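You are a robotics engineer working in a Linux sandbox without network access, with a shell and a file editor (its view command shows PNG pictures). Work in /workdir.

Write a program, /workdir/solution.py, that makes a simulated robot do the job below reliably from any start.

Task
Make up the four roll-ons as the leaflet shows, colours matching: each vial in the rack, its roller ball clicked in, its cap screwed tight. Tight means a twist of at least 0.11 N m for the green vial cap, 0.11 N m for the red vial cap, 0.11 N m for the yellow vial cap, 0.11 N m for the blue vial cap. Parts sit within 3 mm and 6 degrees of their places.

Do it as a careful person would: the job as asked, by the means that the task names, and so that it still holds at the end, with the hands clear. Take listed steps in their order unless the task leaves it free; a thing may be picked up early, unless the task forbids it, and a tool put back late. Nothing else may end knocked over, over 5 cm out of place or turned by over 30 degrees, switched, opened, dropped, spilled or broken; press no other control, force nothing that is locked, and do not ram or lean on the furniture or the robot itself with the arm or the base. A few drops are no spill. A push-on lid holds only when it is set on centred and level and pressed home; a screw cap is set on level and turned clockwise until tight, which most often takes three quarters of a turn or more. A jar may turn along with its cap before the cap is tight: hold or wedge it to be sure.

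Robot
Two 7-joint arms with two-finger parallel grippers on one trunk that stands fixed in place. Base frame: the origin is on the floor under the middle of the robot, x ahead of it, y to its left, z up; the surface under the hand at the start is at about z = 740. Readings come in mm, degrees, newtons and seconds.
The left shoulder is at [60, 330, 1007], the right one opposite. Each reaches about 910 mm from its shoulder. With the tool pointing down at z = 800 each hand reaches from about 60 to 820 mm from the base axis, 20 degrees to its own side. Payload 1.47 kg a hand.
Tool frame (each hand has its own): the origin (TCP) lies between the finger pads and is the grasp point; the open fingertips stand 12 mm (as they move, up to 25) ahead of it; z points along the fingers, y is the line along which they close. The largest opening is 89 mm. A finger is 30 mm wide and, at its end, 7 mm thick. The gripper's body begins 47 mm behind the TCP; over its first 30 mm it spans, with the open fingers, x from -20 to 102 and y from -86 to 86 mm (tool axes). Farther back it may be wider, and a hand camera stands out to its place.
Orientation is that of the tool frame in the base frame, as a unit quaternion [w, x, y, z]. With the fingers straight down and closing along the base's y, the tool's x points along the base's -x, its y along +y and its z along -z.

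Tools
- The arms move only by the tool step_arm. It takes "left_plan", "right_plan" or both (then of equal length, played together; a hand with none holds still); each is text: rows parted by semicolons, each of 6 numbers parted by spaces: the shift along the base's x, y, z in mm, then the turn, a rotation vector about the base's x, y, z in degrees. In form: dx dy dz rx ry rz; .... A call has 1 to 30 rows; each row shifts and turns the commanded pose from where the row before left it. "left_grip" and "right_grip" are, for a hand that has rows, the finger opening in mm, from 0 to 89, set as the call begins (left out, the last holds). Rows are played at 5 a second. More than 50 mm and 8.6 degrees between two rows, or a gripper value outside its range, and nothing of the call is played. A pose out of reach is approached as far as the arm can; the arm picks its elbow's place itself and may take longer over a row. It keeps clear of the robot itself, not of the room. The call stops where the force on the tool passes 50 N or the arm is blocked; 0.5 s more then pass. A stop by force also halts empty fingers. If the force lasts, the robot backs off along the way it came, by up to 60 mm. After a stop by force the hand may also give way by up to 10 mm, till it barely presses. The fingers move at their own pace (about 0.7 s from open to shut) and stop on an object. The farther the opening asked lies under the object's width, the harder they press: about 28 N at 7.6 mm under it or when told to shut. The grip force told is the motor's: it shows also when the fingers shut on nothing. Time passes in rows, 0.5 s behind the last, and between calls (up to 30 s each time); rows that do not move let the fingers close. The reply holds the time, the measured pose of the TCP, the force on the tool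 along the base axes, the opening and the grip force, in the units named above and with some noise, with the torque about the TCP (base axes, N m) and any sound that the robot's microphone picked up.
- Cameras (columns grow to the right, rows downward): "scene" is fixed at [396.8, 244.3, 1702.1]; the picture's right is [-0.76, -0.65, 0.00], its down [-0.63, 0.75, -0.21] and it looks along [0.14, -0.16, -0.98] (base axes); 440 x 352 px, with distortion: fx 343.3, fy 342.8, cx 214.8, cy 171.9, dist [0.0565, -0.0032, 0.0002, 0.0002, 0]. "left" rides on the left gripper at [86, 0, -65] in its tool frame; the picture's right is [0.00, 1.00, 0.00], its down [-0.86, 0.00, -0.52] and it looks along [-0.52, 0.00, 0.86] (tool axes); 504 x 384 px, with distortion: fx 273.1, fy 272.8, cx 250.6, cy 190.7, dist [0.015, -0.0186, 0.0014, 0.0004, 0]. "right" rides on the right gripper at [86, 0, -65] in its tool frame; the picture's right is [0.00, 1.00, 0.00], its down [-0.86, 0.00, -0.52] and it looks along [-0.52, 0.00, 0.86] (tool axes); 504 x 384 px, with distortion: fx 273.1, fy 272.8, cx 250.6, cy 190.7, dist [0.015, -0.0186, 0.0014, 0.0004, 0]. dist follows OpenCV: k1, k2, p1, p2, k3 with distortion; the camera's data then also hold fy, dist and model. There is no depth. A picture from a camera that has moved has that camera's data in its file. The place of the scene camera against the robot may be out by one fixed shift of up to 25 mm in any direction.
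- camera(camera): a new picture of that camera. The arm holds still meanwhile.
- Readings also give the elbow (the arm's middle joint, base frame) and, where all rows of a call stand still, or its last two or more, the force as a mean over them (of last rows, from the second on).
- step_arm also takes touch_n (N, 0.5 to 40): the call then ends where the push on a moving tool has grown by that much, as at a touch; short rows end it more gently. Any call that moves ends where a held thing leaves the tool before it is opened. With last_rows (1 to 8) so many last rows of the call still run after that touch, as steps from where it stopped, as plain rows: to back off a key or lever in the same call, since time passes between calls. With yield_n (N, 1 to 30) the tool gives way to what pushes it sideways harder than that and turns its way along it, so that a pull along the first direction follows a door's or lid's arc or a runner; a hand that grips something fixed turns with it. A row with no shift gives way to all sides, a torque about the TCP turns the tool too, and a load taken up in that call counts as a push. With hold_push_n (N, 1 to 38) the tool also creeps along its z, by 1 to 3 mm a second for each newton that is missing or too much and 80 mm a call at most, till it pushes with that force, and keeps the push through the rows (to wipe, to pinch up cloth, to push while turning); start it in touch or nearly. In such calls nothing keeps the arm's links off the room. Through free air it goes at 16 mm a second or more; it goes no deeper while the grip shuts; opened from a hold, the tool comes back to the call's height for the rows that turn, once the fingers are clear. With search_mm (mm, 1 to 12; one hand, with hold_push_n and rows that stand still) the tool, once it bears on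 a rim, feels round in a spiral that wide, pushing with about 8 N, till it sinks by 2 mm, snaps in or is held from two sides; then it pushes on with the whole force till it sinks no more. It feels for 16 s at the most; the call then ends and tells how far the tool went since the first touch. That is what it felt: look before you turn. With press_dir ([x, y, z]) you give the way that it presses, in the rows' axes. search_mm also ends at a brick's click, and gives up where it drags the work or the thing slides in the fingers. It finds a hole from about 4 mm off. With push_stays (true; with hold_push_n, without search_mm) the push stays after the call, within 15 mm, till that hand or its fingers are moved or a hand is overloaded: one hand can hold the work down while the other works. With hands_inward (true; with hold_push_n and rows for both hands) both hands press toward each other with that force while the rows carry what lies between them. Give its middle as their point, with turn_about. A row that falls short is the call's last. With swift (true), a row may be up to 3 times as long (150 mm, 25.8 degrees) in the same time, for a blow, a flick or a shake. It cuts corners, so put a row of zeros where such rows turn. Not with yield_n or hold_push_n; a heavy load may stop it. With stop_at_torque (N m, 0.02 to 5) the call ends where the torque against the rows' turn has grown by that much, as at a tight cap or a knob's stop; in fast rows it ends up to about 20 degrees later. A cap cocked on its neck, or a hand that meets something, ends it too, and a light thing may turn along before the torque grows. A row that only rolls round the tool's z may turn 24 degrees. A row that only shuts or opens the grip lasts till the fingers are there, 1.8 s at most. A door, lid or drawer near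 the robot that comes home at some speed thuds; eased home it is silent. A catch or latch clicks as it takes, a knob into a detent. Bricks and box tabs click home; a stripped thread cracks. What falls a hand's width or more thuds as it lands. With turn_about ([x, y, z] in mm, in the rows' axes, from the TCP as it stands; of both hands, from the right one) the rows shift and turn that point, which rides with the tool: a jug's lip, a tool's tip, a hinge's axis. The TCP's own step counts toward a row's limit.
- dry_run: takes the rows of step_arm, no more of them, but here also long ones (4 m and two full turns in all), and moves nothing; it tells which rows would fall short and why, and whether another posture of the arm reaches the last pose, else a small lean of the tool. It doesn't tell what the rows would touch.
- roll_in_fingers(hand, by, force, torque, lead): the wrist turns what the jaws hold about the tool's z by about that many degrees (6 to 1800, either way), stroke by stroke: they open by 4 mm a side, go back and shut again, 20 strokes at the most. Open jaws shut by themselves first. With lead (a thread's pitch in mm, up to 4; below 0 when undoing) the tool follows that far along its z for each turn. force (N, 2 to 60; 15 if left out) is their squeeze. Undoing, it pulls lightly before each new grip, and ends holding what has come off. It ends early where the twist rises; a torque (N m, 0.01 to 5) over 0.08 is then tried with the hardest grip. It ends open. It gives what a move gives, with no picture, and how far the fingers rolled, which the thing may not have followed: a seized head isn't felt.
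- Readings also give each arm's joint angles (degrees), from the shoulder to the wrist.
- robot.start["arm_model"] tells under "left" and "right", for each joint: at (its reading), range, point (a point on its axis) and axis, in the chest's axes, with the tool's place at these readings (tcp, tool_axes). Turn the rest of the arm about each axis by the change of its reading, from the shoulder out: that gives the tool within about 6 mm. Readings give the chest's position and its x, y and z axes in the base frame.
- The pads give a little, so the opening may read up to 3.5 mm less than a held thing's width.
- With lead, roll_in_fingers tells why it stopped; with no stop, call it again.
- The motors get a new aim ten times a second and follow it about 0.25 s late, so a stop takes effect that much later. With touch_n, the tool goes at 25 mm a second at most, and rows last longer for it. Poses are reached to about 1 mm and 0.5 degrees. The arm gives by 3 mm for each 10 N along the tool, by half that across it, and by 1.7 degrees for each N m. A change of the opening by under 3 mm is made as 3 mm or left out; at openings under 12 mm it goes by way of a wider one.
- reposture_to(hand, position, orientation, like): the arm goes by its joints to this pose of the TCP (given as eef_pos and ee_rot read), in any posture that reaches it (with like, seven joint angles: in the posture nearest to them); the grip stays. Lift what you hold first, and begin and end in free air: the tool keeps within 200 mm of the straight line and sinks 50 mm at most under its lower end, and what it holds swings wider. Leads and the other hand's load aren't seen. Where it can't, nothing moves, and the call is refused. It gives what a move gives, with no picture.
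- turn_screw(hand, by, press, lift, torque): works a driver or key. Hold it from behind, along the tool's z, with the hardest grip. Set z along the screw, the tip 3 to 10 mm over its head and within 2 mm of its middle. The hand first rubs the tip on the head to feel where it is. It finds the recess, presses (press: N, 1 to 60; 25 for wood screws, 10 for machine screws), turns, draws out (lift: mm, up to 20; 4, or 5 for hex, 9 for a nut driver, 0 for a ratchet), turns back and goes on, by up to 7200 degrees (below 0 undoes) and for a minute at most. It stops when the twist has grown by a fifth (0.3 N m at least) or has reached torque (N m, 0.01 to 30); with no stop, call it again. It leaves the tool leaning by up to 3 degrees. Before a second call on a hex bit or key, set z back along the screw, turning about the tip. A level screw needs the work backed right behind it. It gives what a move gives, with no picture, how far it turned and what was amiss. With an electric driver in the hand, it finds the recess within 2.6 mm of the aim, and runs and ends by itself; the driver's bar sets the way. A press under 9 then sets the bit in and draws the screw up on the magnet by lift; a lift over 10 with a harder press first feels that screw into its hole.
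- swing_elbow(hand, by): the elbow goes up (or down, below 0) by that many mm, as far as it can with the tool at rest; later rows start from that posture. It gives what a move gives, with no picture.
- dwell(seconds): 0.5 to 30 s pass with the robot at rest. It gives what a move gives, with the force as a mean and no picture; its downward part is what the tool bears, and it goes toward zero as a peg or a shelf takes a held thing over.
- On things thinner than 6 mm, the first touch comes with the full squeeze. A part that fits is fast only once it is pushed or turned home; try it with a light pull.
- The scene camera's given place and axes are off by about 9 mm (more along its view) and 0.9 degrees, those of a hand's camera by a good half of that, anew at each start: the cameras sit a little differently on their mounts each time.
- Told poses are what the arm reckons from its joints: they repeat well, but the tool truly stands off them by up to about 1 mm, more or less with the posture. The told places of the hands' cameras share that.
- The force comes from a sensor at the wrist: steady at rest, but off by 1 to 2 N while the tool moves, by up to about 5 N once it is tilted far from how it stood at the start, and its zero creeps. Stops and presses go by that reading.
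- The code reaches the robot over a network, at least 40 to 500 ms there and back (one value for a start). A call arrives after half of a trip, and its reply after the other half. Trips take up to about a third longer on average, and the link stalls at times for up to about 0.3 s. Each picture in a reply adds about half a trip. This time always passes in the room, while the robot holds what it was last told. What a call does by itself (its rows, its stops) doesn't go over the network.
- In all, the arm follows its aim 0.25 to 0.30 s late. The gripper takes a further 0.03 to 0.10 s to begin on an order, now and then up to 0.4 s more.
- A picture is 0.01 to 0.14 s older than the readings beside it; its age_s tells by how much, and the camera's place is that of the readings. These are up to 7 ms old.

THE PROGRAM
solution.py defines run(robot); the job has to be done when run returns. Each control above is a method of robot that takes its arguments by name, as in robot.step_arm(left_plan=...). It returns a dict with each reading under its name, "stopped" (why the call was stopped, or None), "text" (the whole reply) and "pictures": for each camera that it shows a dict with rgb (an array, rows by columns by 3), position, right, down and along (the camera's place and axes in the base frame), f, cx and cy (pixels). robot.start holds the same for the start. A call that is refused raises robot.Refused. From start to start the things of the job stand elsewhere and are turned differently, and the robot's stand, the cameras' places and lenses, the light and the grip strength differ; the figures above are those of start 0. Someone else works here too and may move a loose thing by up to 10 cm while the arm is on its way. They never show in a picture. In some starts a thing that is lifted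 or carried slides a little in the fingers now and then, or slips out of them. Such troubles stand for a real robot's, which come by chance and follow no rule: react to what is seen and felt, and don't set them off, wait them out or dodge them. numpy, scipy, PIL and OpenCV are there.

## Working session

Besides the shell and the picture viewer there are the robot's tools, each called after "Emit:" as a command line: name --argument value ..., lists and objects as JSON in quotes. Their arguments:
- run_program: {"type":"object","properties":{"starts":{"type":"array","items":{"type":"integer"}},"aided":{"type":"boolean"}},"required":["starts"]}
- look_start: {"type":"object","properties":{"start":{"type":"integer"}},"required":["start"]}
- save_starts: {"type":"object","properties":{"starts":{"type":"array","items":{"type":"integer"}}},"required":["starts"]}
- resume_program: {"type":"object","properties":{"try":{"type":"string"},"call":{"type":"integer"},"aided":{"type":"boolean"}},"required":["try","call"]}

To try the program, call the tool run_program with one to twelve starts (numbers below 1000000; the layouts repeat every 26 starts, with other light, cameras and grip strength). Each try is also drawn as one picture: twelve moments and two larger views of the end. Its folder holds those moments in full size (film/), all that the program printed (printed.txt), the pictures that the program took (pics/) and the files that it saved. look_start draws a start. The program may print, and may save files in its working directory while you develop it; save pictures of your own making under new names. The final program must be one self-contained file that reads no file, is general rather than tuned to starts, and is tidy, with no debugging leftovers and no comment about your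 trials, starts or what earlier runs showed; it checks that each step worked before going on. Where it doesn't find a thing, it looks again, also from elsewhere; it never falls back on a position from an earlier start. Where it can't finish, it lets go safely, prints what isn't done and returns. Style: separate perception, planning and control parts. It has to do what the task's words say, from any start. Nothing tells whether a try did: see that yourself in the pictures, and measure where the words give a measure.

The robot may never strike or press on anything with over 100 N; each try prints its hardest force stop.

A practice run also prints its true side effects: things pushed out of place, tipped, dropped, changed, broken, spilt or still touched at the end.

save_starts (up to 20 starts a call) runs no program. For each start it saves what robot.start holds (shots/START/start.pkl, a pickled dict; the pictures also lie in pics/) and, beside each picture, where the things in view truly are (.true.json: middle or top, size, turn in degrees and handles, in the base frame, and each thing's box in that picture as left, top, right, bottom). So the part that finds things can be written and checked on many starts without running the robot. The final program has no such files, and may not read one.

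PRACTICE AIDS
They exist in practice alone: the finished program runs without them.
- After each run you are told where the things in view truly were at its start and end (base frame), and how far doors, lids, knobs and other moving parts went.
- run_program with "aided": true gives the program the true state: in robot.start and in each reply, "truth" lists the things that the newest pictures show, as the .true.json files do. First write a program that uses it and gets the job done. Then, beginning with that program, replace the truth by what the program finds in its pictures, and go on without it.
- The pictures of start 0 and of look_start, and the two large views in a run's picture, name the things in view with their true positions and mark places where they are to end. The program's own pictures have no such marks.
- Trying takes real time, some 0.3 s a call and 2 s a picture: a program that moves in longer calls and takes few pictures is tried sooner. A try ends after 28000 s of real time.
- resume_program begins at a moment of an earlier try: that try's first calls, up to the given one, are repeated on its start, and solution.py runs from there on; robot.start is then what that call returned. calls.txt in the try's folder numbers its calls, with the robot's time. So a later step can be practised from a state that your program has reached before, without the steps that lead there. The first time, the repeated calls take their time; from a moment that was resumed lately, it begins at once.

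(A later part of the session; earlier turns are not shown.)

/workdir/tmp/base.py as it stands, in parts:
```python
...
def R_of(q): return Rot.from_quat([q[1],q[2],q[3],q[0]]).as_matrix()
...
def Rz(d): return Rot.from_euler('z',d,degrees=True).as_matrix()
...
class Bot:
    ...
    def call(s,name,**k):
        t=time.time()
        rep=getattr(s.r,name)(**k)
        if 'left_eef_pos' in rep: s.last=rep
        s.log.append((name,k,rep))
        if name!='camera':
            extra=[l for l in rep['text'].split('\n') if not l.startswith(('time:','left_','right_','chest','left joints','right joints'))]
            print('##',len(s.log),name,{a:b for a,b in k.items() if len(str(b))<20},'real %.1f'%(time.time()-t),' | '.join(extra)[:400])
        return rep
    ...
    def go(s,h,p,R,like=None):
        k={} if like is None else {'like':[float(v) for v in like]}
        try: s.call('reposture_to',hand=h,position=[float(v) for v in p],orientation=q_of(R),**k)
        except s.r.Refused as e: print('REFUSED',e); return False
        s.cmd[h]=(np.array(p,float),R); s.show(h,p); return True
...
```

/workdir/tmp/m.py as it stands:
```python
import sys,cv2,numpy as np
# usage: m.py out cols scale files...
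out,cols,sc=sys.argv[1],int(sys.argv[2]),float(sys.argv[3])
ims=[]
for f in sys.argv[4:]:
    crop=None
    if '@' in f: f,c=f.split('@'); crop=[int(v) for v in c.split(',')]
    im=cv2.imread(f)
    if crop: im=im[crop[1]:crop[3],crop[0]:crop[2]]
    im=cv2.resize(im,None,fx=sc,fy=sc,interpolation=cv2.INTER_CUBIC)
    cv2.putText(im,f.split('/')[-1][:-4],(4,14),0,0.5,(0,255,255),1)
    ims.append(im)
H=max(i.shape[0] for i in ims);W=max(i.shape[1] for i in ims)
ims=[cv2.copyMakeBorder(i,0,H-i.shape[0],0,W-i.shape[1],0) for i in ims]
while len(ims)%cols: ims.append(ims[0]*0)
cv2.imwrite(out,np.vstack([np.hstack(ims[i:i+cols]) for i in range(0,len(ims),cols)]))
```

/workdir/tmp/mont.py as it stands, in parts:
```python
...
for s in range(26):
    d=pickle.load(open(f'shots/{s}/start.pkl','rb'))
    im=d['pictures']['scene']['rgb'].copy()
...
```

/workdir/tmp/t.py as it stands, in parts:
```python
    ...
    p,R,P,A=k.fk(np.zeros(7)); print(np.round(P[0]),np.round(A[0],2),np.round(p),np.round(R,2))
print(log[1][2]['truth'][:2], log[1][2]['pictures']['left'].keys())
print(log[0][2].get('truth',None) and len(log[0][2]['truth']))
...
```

View /workdir/tmp/a.png

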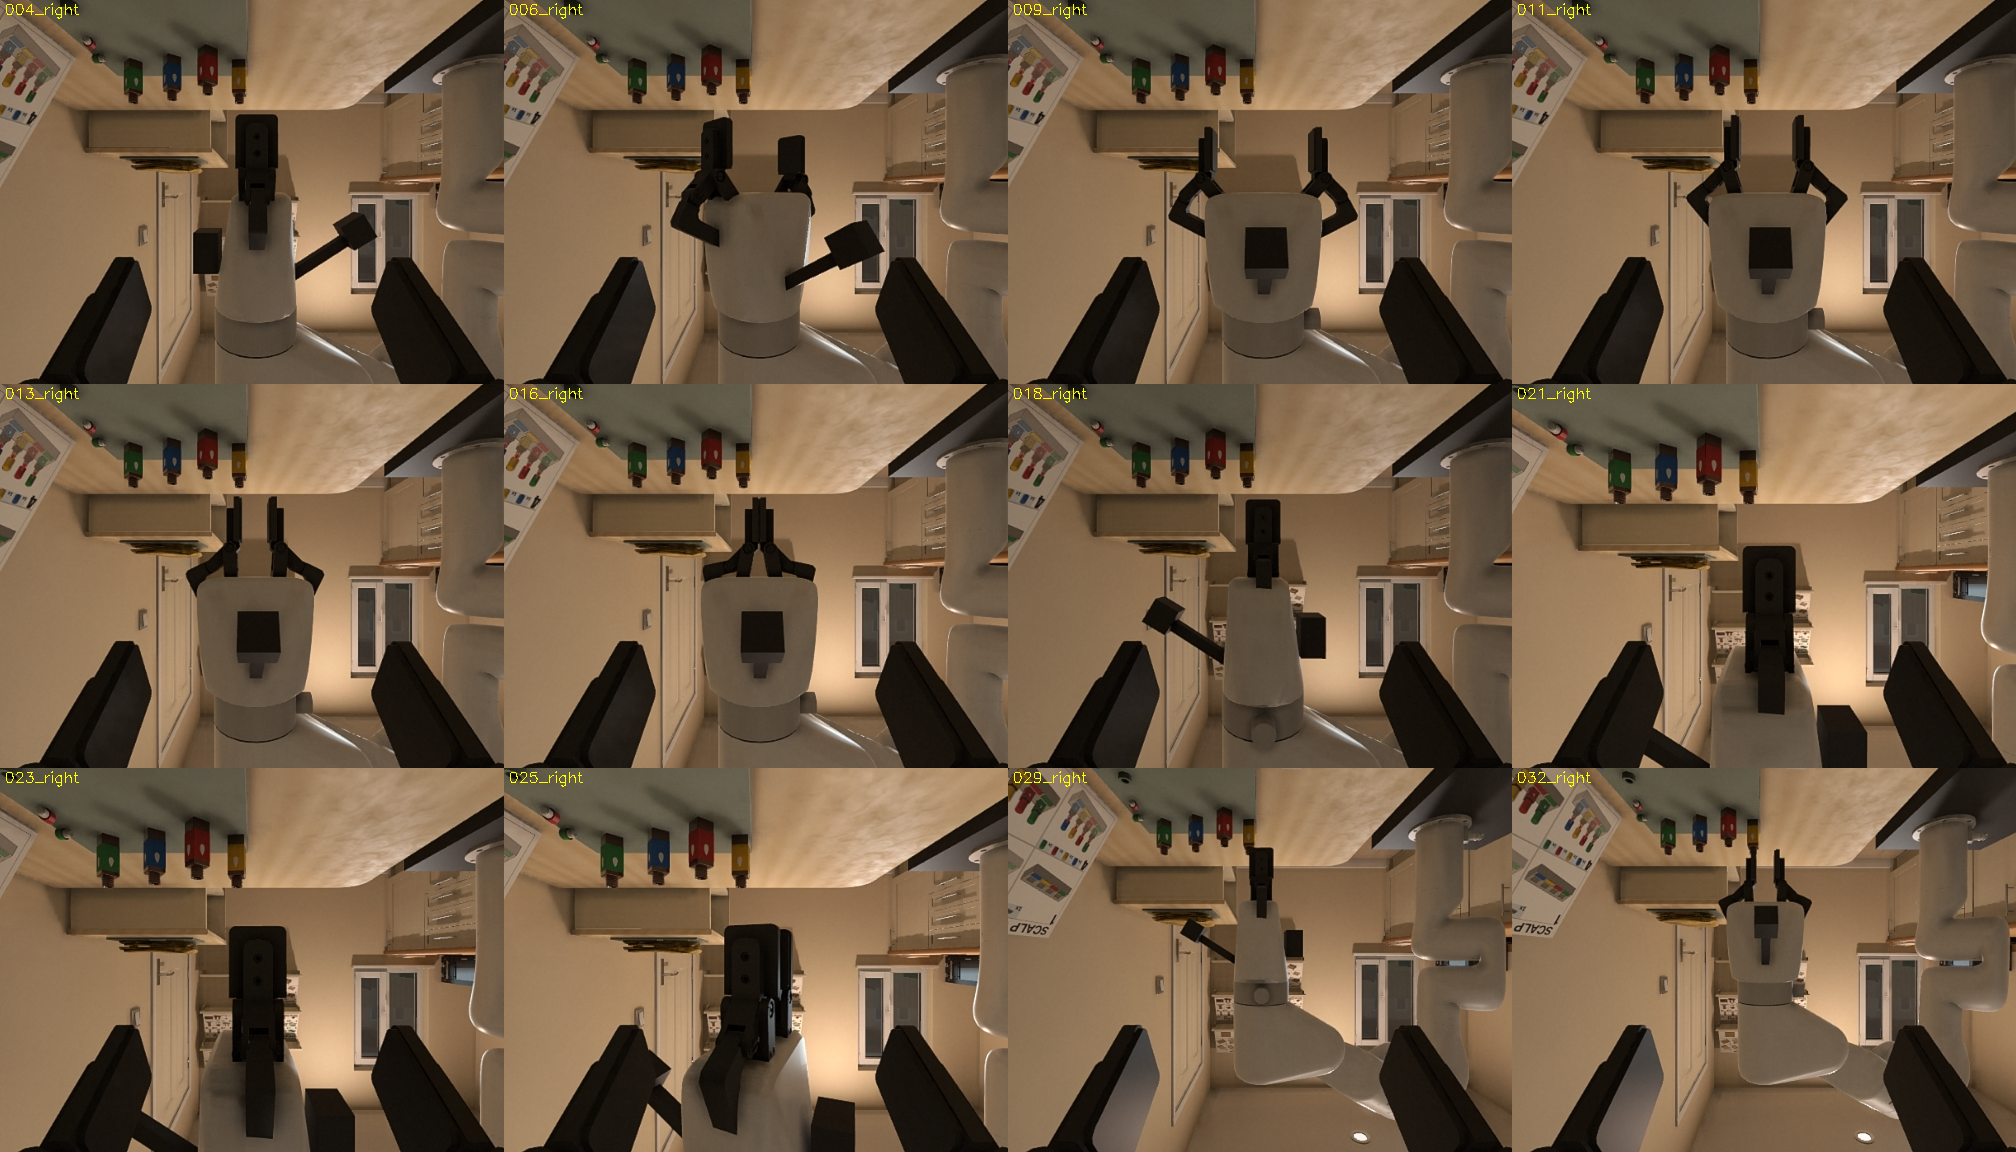

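```bash
cd /workdir; P=runs/005_start0/pics; python3 tmp/m.py tmp/a.png 2 2 $P/045_left.png $P/052_left.png $P/104_left.png $P/108_left.png
```

```text
(no output)
```

View /workdir/tmp/a.png

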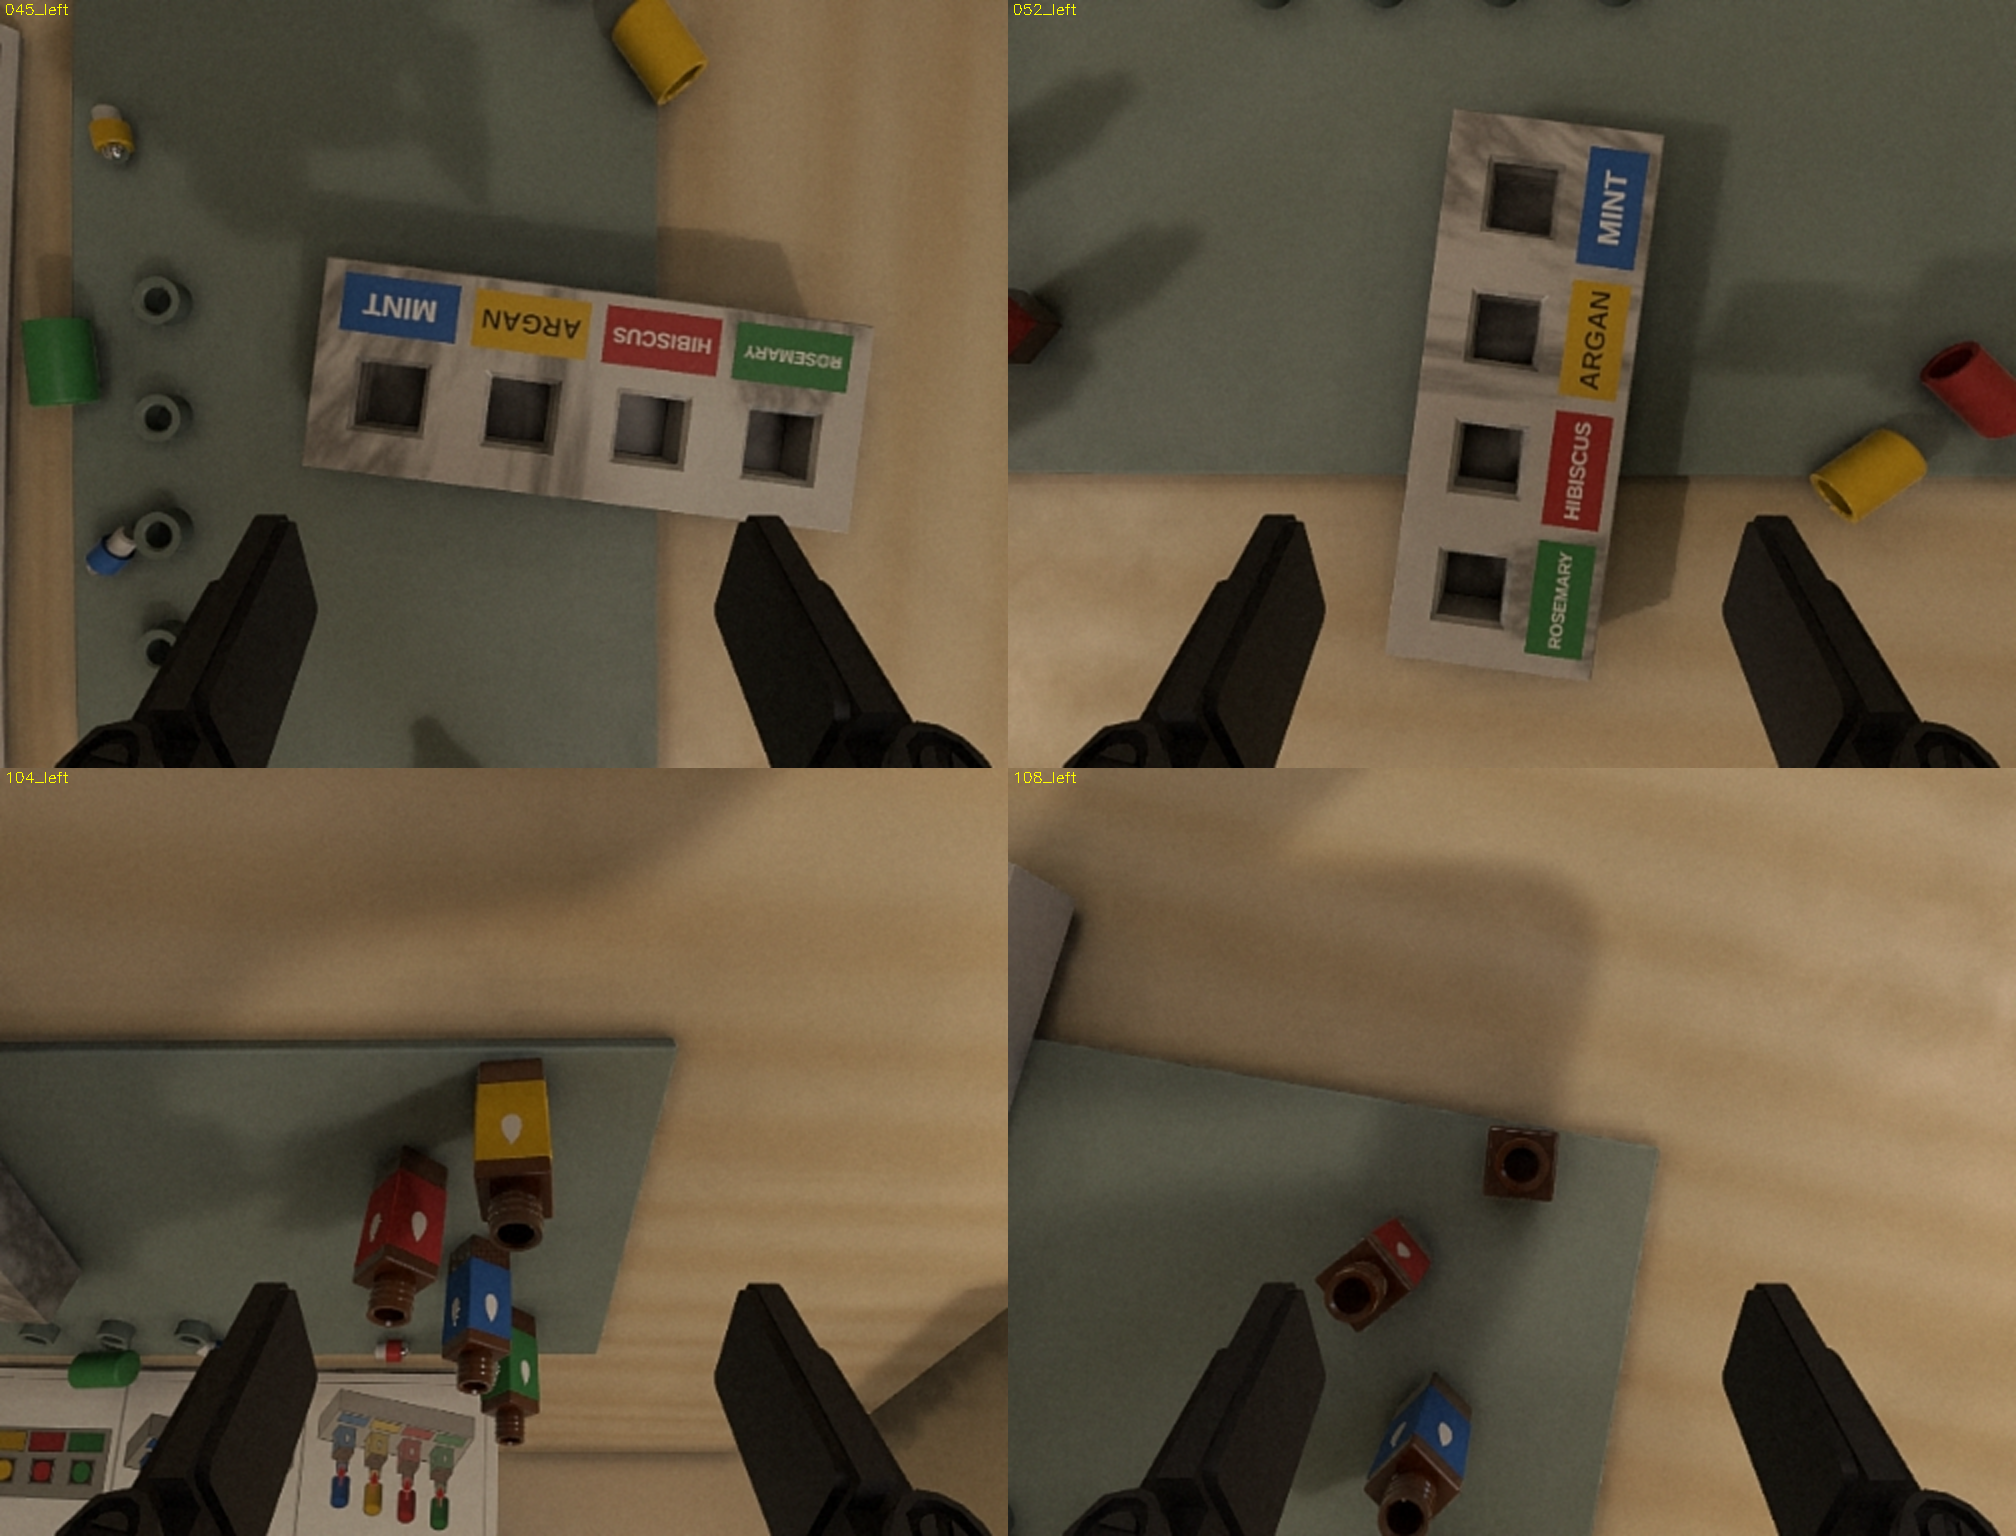

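```bash
cd /workdir; cat > tmp/col.py <<'E'
import pickle,json,numpy as np,cv2
def proj(p,X):
    R=np.array([p['right'],p['down'],p['along']]); c=R@(np.array(X)-p['position'])
    return np.array([p['f']*c[0]/c[2]+p['cx'],p['fy']*c[1]/c[2]+p['cy']]) if c[2]>0 else None
tiles=[]
for s in [0,1,4,7,13,18,21,23,27,30,33,38]:
    d=pickle.load(open(f'shots/{s}/start.pkl','rb'))
    im=np.hstack([d['pictures'][c]['rgb'] for c in ['right','left']])
    cv2.putText(im,str(s),(5,25),0,0.9,(255,255,0),2)
    tiles.append(cv2.resize(im,None,fx=.66,fy=.66,interpolation=cv2.INTER_AREA))
cv2.imwrite('tmp/a.png',np.vstack([np.hstack(tiles[i:i+3]) for i in range(0,12,3)])[...,::-1])
for s in range(0,40,3):
    d=pickle.load(open(f'shots/{s}/start.pkl','rb'))
    print(s,[(round(d['pictures'][c]['f']),d['pictures'][c]['rgb'].shape[:2]) for c in ['left','right','scene']], np.round(d['pictures']['left']['dist'],3), d['left_eef_pos'],d['right_eef_pos'],np.round(d['pictures']['left']['position']-np.array(d['left_eef_pos']),1),np.round(d['pictures']['left']['along'],3))
E
python3 tmp/col.py
```

```text
0 [(273, (384, 504)), (273, (384, 504)), (343, (352, 440))] [ 0.015 -0.019  0.001  0.     0.   ] [412.1, 211.1, 1037.3] [429.9, -172.0, 1049.0] [-86.1  -0.2  64.2] [ 0.517 -0.001 -0.856]
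3 [(273, (384, 504)), (273, (384, 504)), (478, (352, 440))] [ 0.015 -0.019  0.001  0.     0.   ] [425.1, 183.8, 1036.6] [431.4, -167.6, 1055.8] [-85.9  -0.5  64.1] [ 0.516  0.    -0.857]
6 [(273, (384, 504)), (273, (384, 504)), (478, (352, 440))] [ 0.015 -0.019  0.001  0.     0.   ] [359.7, 155.1, 1092.7] [435.9, -155.3, 1065.8] [-86.5  -0.6  64.1] [ 0.518  0.001 -0.855]
9 [(273, (384, 504)), (273, (384, 504)), (450, (352, 440))] [ 0.015 -0.019  0.001  0.     0.   ] [460.1, 48.3, 977.1] [405.0, -403.0, 1104.2] [-85.7  -0.1  64.3] [ 0.518 -0.002 -0.856]
12 [(273, (384, 504)), (273, (384, 504)), (416, (352, 440))] [ 0.015 -0.019  0.001  0.     0.   ] [469.2, 243.4, 1007.1] [413.7, -207.9, 1085.0] [-86.    0.3  64.1] [ 0.519 -0.001 -0.855]
15 [(273, (384, 504)), (273, (384, 504)), (389, (352, 440))] [ 0.015 -0.019  0.001  0.     0.   ] [446.8, 121.1, 1006.3] [395.0, -240.7, 1108.2] [-86.8  -0.3  63.7] [ 0.518 -0.002 -0.855]
18 [(273, (384, 504)), (273, (384, 504)), (464, (352, 440))] [ 0.015 -0.019  0.001  0.     0.   ] [419.7, 195.4, 1061.6] [406.5, -221.2, 1030.4] [-86.   -0.6  64.5] [ 0.517  0.003 -0.856]
21 [(273, (384, 504)), (273, (384, 504)), (414, (352, 440))] [ 0.015 -0.019  0.001  0.     0.   ] [448.9, 669.6, 1029.6] [426.8, -178.6, 1002.9] [-86.6  -0.4  64.3] [ 0.516 -0.    -0.857]
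24 [(273, (384, 504)), (273, (384, 504)), (418, (352, 440))] [ 0.015 -0.019  0.001  0.     0.   ] [413.6, 208.1, 1046.0] [362.5, -148.2, 1094.3] [-86.4  -0.4  64.5] [ 0.517  0.003 -0.856]
27 [(273, (384, 504)), (273, (384, 504)), (426, (352, 440))] [ 0.015 -0.019  0.001  0.     0.   ] [373.8, 117.4, 1103.7] [411.0, -212.5, 1090.5] [-86.2   0.3  64.4] [ 0.517 -0.001 -0.856]
30 [(273, (384, 504)), (273, (384, 504)), (478, (352, 440))] [ 0.015 -0.019  0.001  0.     0.   ] [354.9, 600.6, 1076.4] [428.5, -173.4, 1009.7] [-86.2  -0.4  64.2] [ 0.517  0.001 -0.856]
33 [(273, (384, 504)), (273, (384, 504)), (457, (352, 440))] [ 0.015 -0.019  0.001  0.     0.   ] [356.4, 162.4, 1106.1] [350.9, -173.6, 1105.0] [-85.8  -0.3  64.4] [ 0.517  0.001 -0.856]
36 [(273, (384, 504)), (273, (384, 504)), (478, (352, 440))] [ 0.015 -0.019  0.001  0.     0.   ] [374.5, 113.3, 1082.1] [399.1, -233.9, 1092.0] [-86.7   0.3  64.1] [ 0.519  0.001 -0.855]
39 [(273, (384, 504)), (273, (384, 504)), (478, (352, 440))] [ 0.015 -0.019  0.001  0.     0.   ] [455.1, 84.8, 1051.3] [437.1, -364.5, 1014.2] [-86.4  -0.2  64.1] [ 0.517  0.    -0.856]
```

View /workdir/tmp/a.png

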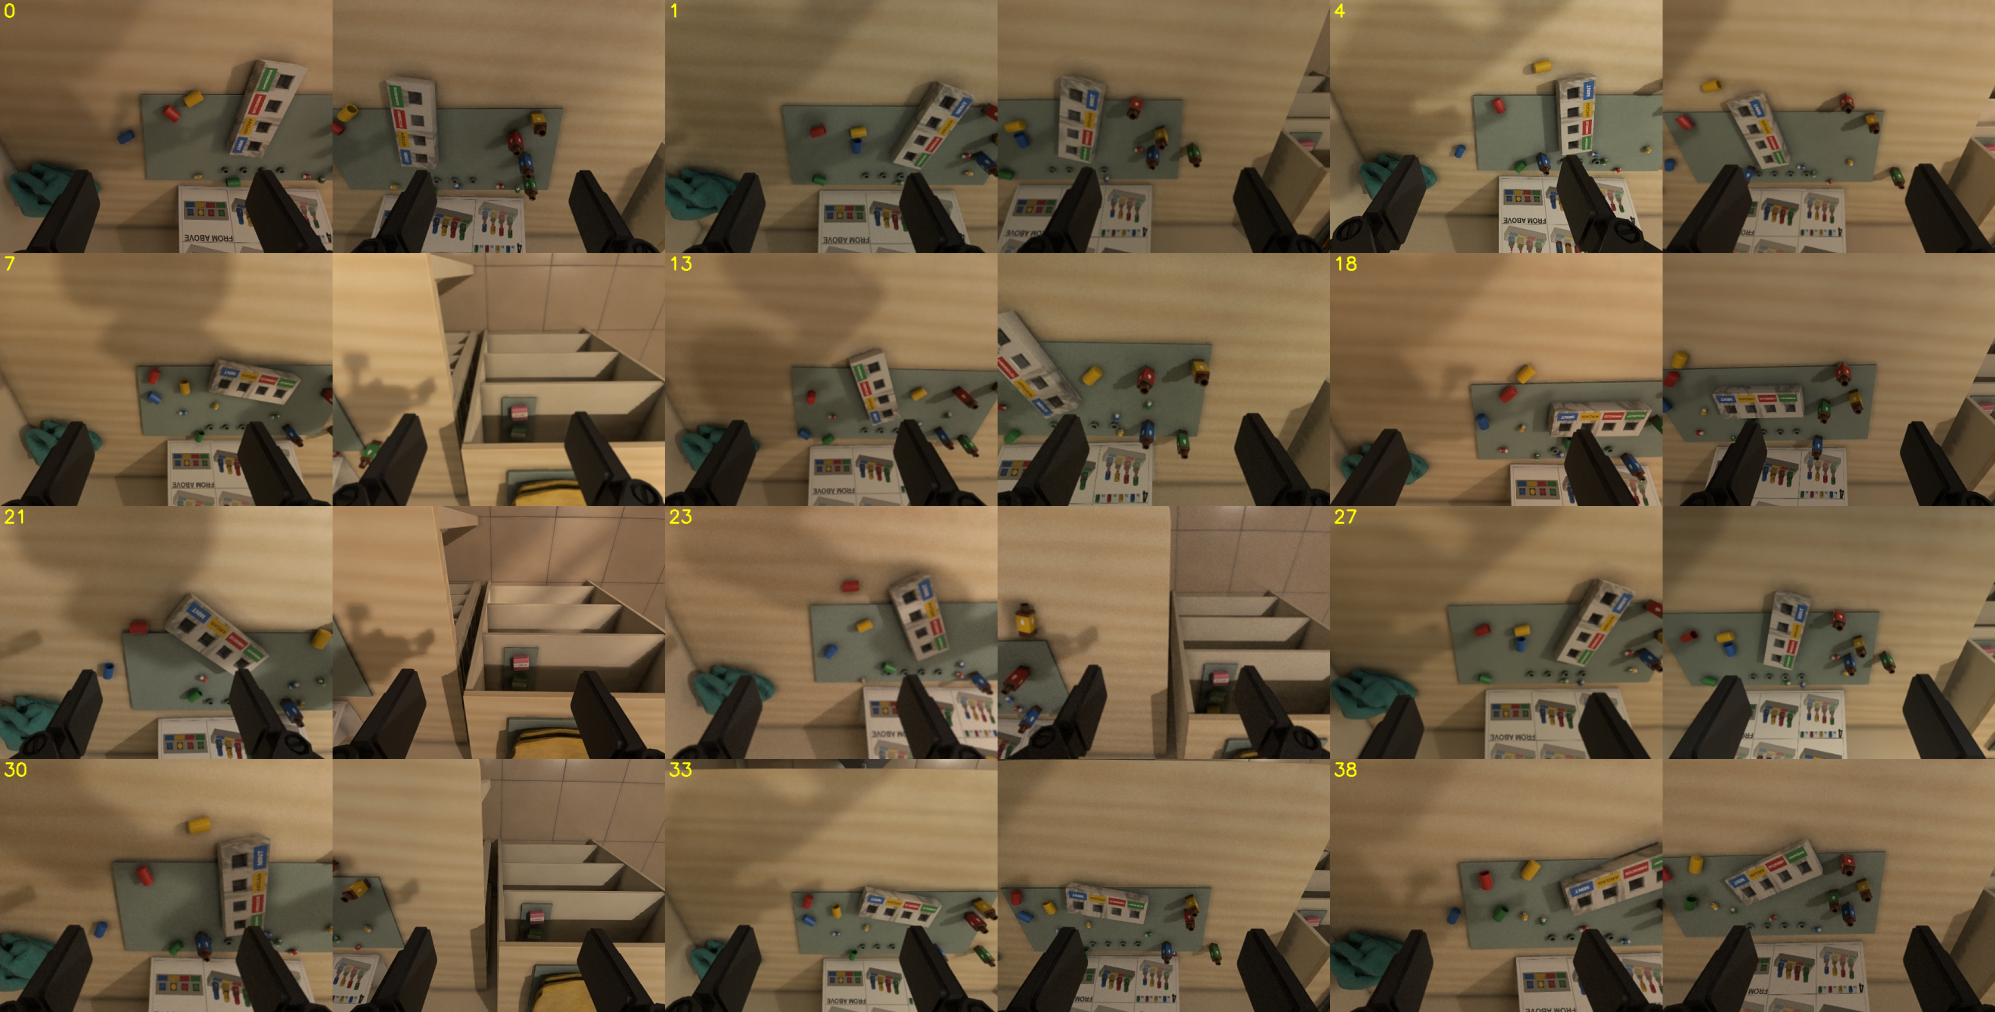

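```bash
cd /workdir; cat > tmp/col.py <<'E'
import pickle,json,numpy as np,cv2
H=np.zeros((360,256)); H2=np.zeros((360,256))
for s in range(40):
    d=pickle.load(open(f'shots/{s}/start.pkl','rb'))
    for c in ['left','right','scene']:
        im=d['pictures'][c]['rgb']
        hsv=cv2.cvtColor(cv2.GaussianBlur(im.astype(np.float32)/255,(0,0),0.7),cv2.COLOR_RGB2HSV).reshape(-1,3)
        hsv=hsv[hsv[:,2]>0.15]
        h=np.histogram2d((hsv[:,0]+60)%360,hsv[:,1],bins=(360,256),range=((0,360),(0,1)))[0]
        if c=='scene': H2+=h
        else: H+=h
out=[]
for h in [H,H2]:
    im=cv2.applyColorMap(np.uint8(np.clip(np.log1p(h.T)*30,0,255)),cv2.COLORMAP_TURBO)
    im=cv2.resize(im,None,fx=4,fy=2,interpolation=cv2.INTER_NEAREST)
    for x in range(0,360,20): cv2.line(im,(x*4,0),(x*4,512),(90,90,90),1); cv2.putText(im,str(x-60),(x*4+2,12),0,0.45,(255,255,255),1)
    for y in range(1,10): cv2.line(im,(0,int(y*51.2)),(1440,int(y*51.2)),(90,90,90),1); cv2.putText(im,str(y/10),(2,int(y*51.2)),0,0.45,(255,255,255),1)
    out.append(im)
cv2.imwrite('tmp/a.png',np.vstack(out))
E
python3 tmp/col.py
```

```text
(no output)
```

View /workdir/tmp/a.png

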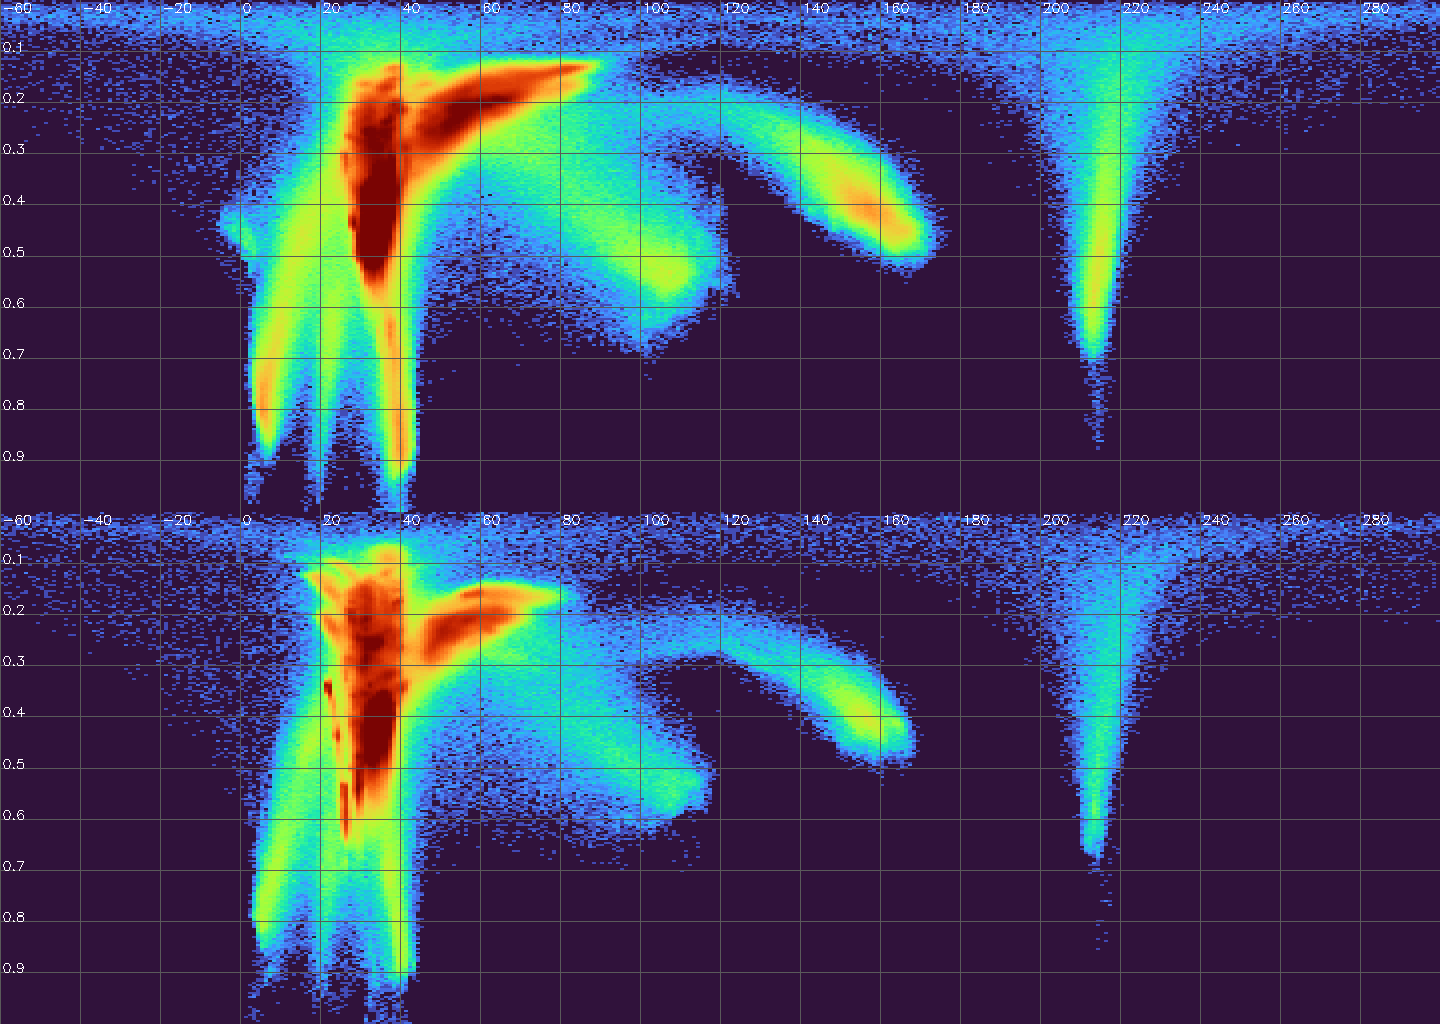

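```bash
mkdir -p /workdir/src; cd /workdir; cat > tmp/cal0.py <<'E'
import pickle,sys,numpy as np,cv2
sys.path.insert(0,'tmp')
from base import *
from scipy.optimize import least_squares
from scipy.ndimage import map_coordinates
def T(R,p):
    M=np.eye(4); M[:3,:3]=R; M[:3,3]=p; return M
def tw(v): return T(Rot.from_rotvec(v[3:],degrees=True).as_matrix(),v[:3])
def told(p): return T(Rot.from_matrix(np.array([p['right'],p['down'],p['along']]).T).as_matrix(),p['position'])
def proj(p,C,X):
    c=(X-C[:3,3])@C[:3,:3]; x,y=c[...,0]/c[...,2],c[...,1]/c[...,2]; k1,k2,p1,p2,k3=p['dist']; r=x*x+y*y; f=1+r*(k1+r*k2)
    return np.stack([p['f']*(x*f+2*p1*x*y+p2*(r+2*x*x))+p['cx'],p['fy']*(y*f+p1*(r+2*y*y)+2*p2*x*y)+p['cy']],-1)
def samp(im,u): return np.stack([map_coordinates(im[...,c],[u[...,1],u[...,0]],order=1,mode='nearest') for c in range(im.shape[2])],-1)
def masks(rgb):
    hsv=cv2.cvtColor(cv2.GaussianBlur(rgb.astype(np.float32)/255,(0,0),0.6),cv2.COLOR_RGB2HSV); h,s,v=hsv[...,0],hsv[...,1],hsv[...,2]
    return [(h>75)&(h<130)&(s>.35)&(v>.1),((h<13)|(h>345))&(s>.5)&(v>.1),(h>32)&(h<50)&(s>.6)&(v>.15),(h>190)&(h<240)&(s>.25)&(v>.1)]
st,log=pickle.load(open('runs/005_start0/log.pkl','rb'))
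pics=[(k['camera'],r['pictures'][k['camera']]) for n,k,r in log if n=='camera']
views=pics[12:23]+pics[28:32]
views=[v for v in views]+[(h,st['pictures'][h]) for h in ['left','right']]
def ap(M,X): return X@M[:3,:3].T+M[:3,3]
def geom(g):
    pitch,w,y0,y1,x0=g; pts=[];nrm=[];cl=[]
    for k in range(4):
        cx=x0+(k-1.5)*pitch
        for t in np.linspace(-.42,.42,10):
            pts+=[[cx+t*w,y0,0],[cx+t*w,y1,0]]; nrm+=[[0,-1,0],[0,1,0]]; cl+=[k,k]
        for t in np.linspace(.15,.85,6):
            pts+=[[cx-w/2,y0+t*(y1-y0),0],[cx+w/2,y0+t*(y1-y0),0]]; nrm+=[[-1,0,0],[1,0,0]]; cl+=[k,k]
    for t in np.linspace(-.45,.45,20): pts+=[[t*210,-40,0],[t*210,40,0]]; nrm+=[[0,-1,0],[0,1,0]]; cl+=[4,4]
    for t in np.linspace(-.4,.4,10): pts+=[[-105,t*80,0],[105,t*80,0]]; nrm+=[[-1,0,0],[1,0,0]]; cl+=[4,4]
    return np.array(pts,float),np.array(nrm,float),np.array(cl)
x=np.r_[np.zeros(18),50,45,-36,-13,0]
rack0=T(Rz(-7),[524,25,781])
def state(x): return {'left':tw(x[0:6]),'right':tw(x[6:12])},rack0@tw(x[12:18]),x[18:]
for reach in [12,8,4,2,2]:
    D,Rk,g=state(x); P,N,cl=geom(g); meas=[]
    for h,p in views:
        C=told(p)@D[h]; u=proj(p,C,ap(Rk,P)); tg=proj(p,C,ap(Rk,P+np.cross([0,0,1],N)))-u; n=np.c_[tg[:,1],-tg[:,0]]; n/=np.linalg.norm(n,axis=1)[:,None]
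        n*=np.sign((n*(proj(p,C,ap(Rk,P+N))-u)).sum(1))[:,None]
        im=p['rgb'].astype(np.float32); ms=masks(p['rgb']); ms=[cv2.morphologyEx(m.astype(np.uint8),cv2.MORPH_CLOSE,np.ones((3,3))) for m in ms]
        M=cv2.GaussianBlur(np.dstack(ms).astype(np.float32),(0,0),1)
        t=np.arange(-reach,reach+.1,.5)
        pr=samp(M,u[:,None]+t[:,None]*n[:,None])[np.arange(len(u)),:,np.minimum(cl,3)]
        gr=-np.gradient(pr,axis=1)*np.exp(-.5*(t/reach)**2); o=t[gr.argmax(1)]; ok=(gr.max(1)>.08)&(cl<4)
        if reach<=2:
            o[cl==4]=0; ok|=(cl==4)&(((C[:3,3]-ap(Rk,P))*(N@Rk[:3,:3].T)).sum(1)<0)
            for _ in range(3):
                t=np.linspace(-2,2,17); pr=samp(im,u[:,None]+(o[:,None]+t)[...,None]*n[:,None]); d=pr[:,0]-pr[:,-1]
                a=((pr-pr[:,-1:])*d[:,None]).sum(2)/((d*d).sum(1)[:,None]+1e-6); o=o+np.clip(np.trapezoid(a,t,axis=1)-2,-1,1)
            ok&=(np.linalg.norm(d,axis=1)>20)&(pr[:,0].max(1)>45)&(pr[:,-1].max(1)>45)
        ok&=(u[:,0]>4)&(u[:,0]<499)&(u[:,1]>4)&(u[:,1]<379)
        meas.append((ok,(u+o[:,None]*n)[ok],n[ok]))
    def res(x,split=False):
        D,Rk,g=state(x); P,N,cl=geom(g)
        r=[((proj(p,told(p)@D[h],ap(Rk,P[ok]))-m)*n).sum(1) for (h,p),(ok,m,n) in zip(views,meas)]
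        return r if split else np.r_[np.concatenate(r),(x[18:]-[50,45,-36,-13,0])*(1e-3 if reach<=2 else np.array([5,1,1,1,50])),x[:12]*.01]
    x=least_squares(res,x,loss='soft_l1',f_scale=.3 if reach<=2 else 1).x
    print(reach,np.round(x,2).tolist(),np.round(np.median(np.abs(res(x))),3))
print([(h[0],len(r),round(float(np.median(np.abs(r))),2)) for (h,p),r in zip(views,res(x,1))])
D,Rk,g=state(x); print(np.round(Rk,3))
# rectified mean picture of the rack's top
acc=[]
gx,gy=np.meshgrid(np.arange(-110,110,.125),np.arange(45,-45,-.125))
for h,p in views[:10]: acc.append(samp(p['rgb'].astype(np.float32),proj(p,told(p)@D[h],ap(Rk,np.dstack([gx,gy,0*gx])))))
im=np.median(acc,0); g_=im.mean(2)
cv2.imwrite('tmp/a.png',np.uint8(np.clip(im*1.7,0,255))[...,::-1])
pickle.dump((D,Rk,g),open('tmp/cal0.pkl','wb'))
E
time python3 tmp/cal0.py
```

```text
12 [-2.66, -4.04, -8.02, 0.35, -0.22, 0.22, -4.85, -2.07, 4.97, -0.28, 0.11, 0.05, -0.32, 0.2, -1.03, -0.93, -0.91, -0.42, 50.2, 43.63, -35.3, -13.7, -0.0] 0.341
8 [-2.52, -3.75, -8.34, 0.44, -0.26, 0.24, -4.58, -2.38, 4.73, -0.33, 0.03, 0.05, -0.28, 0.15, -1.18, -0.94, -0.96, -0.45, 50.29, 43.76, -35.35, -13.65, 0.0] 0.414
4 [-2.47, -3.69, -8.25, 0.45, -0.27, 0.24, -4.59, -2.4, 4.85, -0.33, 0.04, 0.04, -0.28, 0.16, -1.14, -0.84, -0.96, -0.45, 50.26, 43.72, -35.34, -13.66, -0.0] 0.479
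2 [-2.43, -3.61, -8.09, 0.48, -0.28, 0.17, -4.54, -2.12, 4.73, -0.3, 0.03, 0.07, -0.32, -0.02, -0.98, -0.25, -0.97, -0.42, 50.2, 44.25, -35.34, -13.28, 0.09] 0.175
2 [-2.43, -3.6, -8.11, 0.48, -0.28, 0.18, -4.54, -2.1, 4.75, -0.29, 0.03, 0.08, -0.34, -0.01, -0.99, -0.27, -0.97, -0.42, 50.2, 44.26, -35.35, -13.29, 0.12] 0.178
[('l', 161, 0.16), ('l', 167, 0.16), ('l', 166, 0.11), ('l', 165, 0.2), ('l', 161, 0.18), ('l', 158, 0.15), ('l', 175, 0.18), ('l', 163, 0.11), ('l', 145, 0.17), ('l', 170, 0.15), ('r', 162, 0.29), ('r', 164, 0.17), ('r', 170, 0.19), ('r', 161, 0.16), ('r', 167, 0.63), ('l', 155, 0.18), ('r', 157, 0.12)]
[[ 9.91000e-01  1.29000e-01 -1.60000e-02  5.23657e+02]
 [-1.29000e-01  9.92000e-01  7.00000e-03  2.50300e+01]
 [ 1.70000e-02 -5.00000e-03  1.00000e+00  7.80005e+02]
 [ 0.00000e+00  0.00000e+00  0.00000e+00  1.00000e+00]]
real	0m4.658s
user	0m5.115s
sys	0m0.842s
```

View /workdir/tmp/a.png

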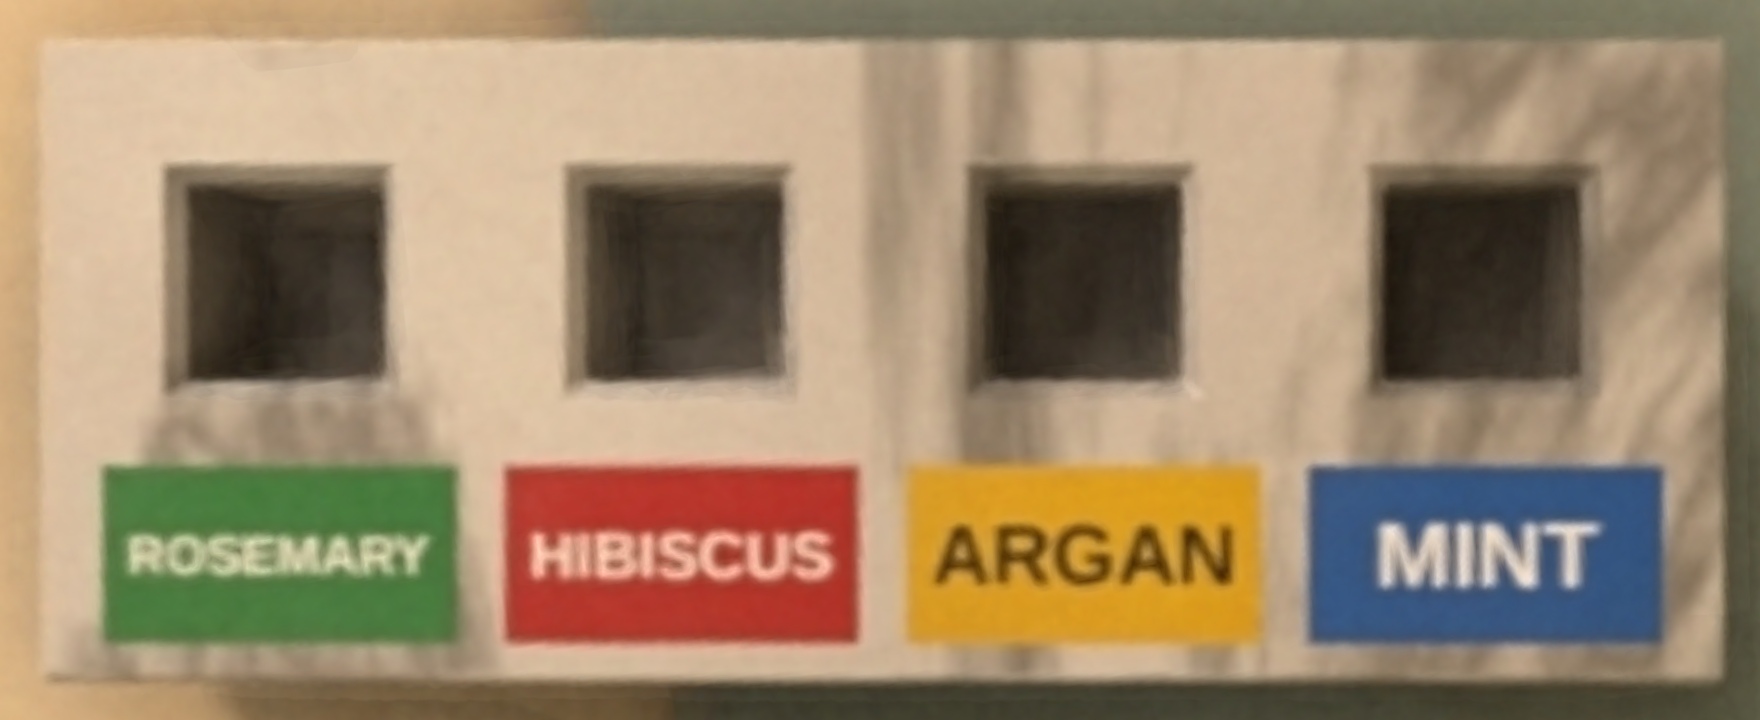

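```bash
cd /workdir; sed -e 's/(1e-3 if reach<=2 else np.array(\[5,1,1,1,50\]))/np.array([500,1,50,50,50])/; s/50,45,-36,-13,0/50,44,-35,-13,0/g' tmp/cal0.py > tmp/cal1.py; python3 tmp/cal1.py | tail -6; sed -n '1,/^st,log/p' tmp/cal0.py | head -n -1 > tmp/vl.py; cat >> tmp/vl.py <<'E'
def ap(M,X): return np.asarray(X,float)@M[:3,:3].T+M[:3,3]
a_=np.arctan2(.5173,.8558)
MOUNT=T(np.array([[0,1,0],[-np.cos(a_),0,-np.sin(a_)],[-np.sin(a_),0,np.cos(a_)]]).T,[86,0,-64.5])
E
cat > tmp/f.py <<'E'
import sys; sys.path.insert(0,'tmp')
from vl import *
D,Rk,g=pickle.load(open('tmp/cal0.pkl','rb'))
log=pickle.load(open('runs/004_start0/log.pkl','rb'))
st,log5=pickle.load(open('runs/005_start0/log.pkl','rb'))
ms=[]
for L in [log,log5]:
  for n,k,r in L:
    if 'time' in r: last=r
    if n=='camera':
        h=k['camera']; p=r['pictures'][h]; Tt=T(R_of(last[h+'_ee_rot']),last[h+'_eef_pos']); M=np.linalg.inv(Tt)@told(p)
        ms.append(np.r_[M[:3,3],Rot.from_matrix(MOUNT[:3,:3].T@M[:3,:3]).as_rotvec(degrees=True)])
print('mount',np.round(np.mean(ms,0),2),np.round(np.std(ms,0),2))
tiles=[]
for n,k,r in log:
    if 'time' in r: last=r
    if n=='camera' and k['camera']=='left' and len(tiles)<6:
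        p=r['pictures']['left']; gap=last['left_finger_gap']
        if gap>80 and tiles: continue
        C=np.linalg.inv(T(R_of(last['left_ee_rot']),last['left_eef_pos']))@told(p)@D['left']
        tip=np.interp(gap,[0,15,24,30,40,55,70,89],[24.6,25.6,25.4,25.1,24.3,22.4,19.1,12.6])
        S=5; c=proj(p,C,np.array([0,gap/2,tip])); x0,y0=int(c[0])-50,225
        im=cv2.resize(np.uint8(255*(p['rgb'][y0:y0+130,x0:x0+125]/255)**.6),None,fx=S,fy=S,interpolation=cv2.INTER_CUBIC)
        B=np.array([[x,gap/2+y,tip+z] for x in(-16,16) for y in (0,7) for z in(0,-42)])
        u=(proj(p,C,B)-[x0,y0]+.5)*S-.5
        for i in range(8):
            for j in range(i):
                if bin(i^j).count('1')==1: cv2.line(im,tuple(np.int32(u[i]*16)),tuple(np.int32(u[j]*16)),(0,255,0),1,cv2.LINE_AA,4)
        tiles.append(im)
cv2.imwrite('tmp/a.png',np.vstack([np.hstack(tiles[:3]),np.hstack(tiles[3:])])[...,::-1])
E
python3 tmp/f.py
```

```text
2 [-2.27, -3.46, -7.54, 0.52, -0.32, 0.16, -4.74, -2.09, 5.41, -0.29, 0.08, 0.08, -0.25, -0.18, -1.07, -0.2, -0.98, -0.41, 50.0, 44.18, -35.09, -13.07, 0.0] 0.18
[('l', 161, 0.17), ('l', 168, 0.16), ('l', 166, 0.1), ('l', 167, 0.19), ('l', 161, 0.2), ('l', 158, 0.13), ('l', 173, 0.2), ('l', 162, 0.13), ('l', 145, 0.17), ('l', 170, 0.16), ('r', 161, 0.26), ('r', 163, 0.2), ('r', 171, 0.21), ('r', 161, 0.15), ('r', 167, 0.63), ('l', 154, 0.16), ('r', 157, 0.15)]
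[[ 9.92000e-01  1.29000e-01 -1.60000e-02  5.23729e+02]
 [-1.29000e-01  9.92000e-01  6.00000e-03  2.48540e+01]
 [ 1.70000e-02 -3.00000e-03  1.00000e+00  7.79931e+02]
 [ 0.00000e+00  0.00000e+00  0.00000e+00  1.00000e+00]]
mount [ 8.626e+01  3.000e-02 -6.465e+01  1.000e-02 -3.000e-02  1.000e-02] [0.45 0.46 0.48 0.06 0.06 0.07]
```

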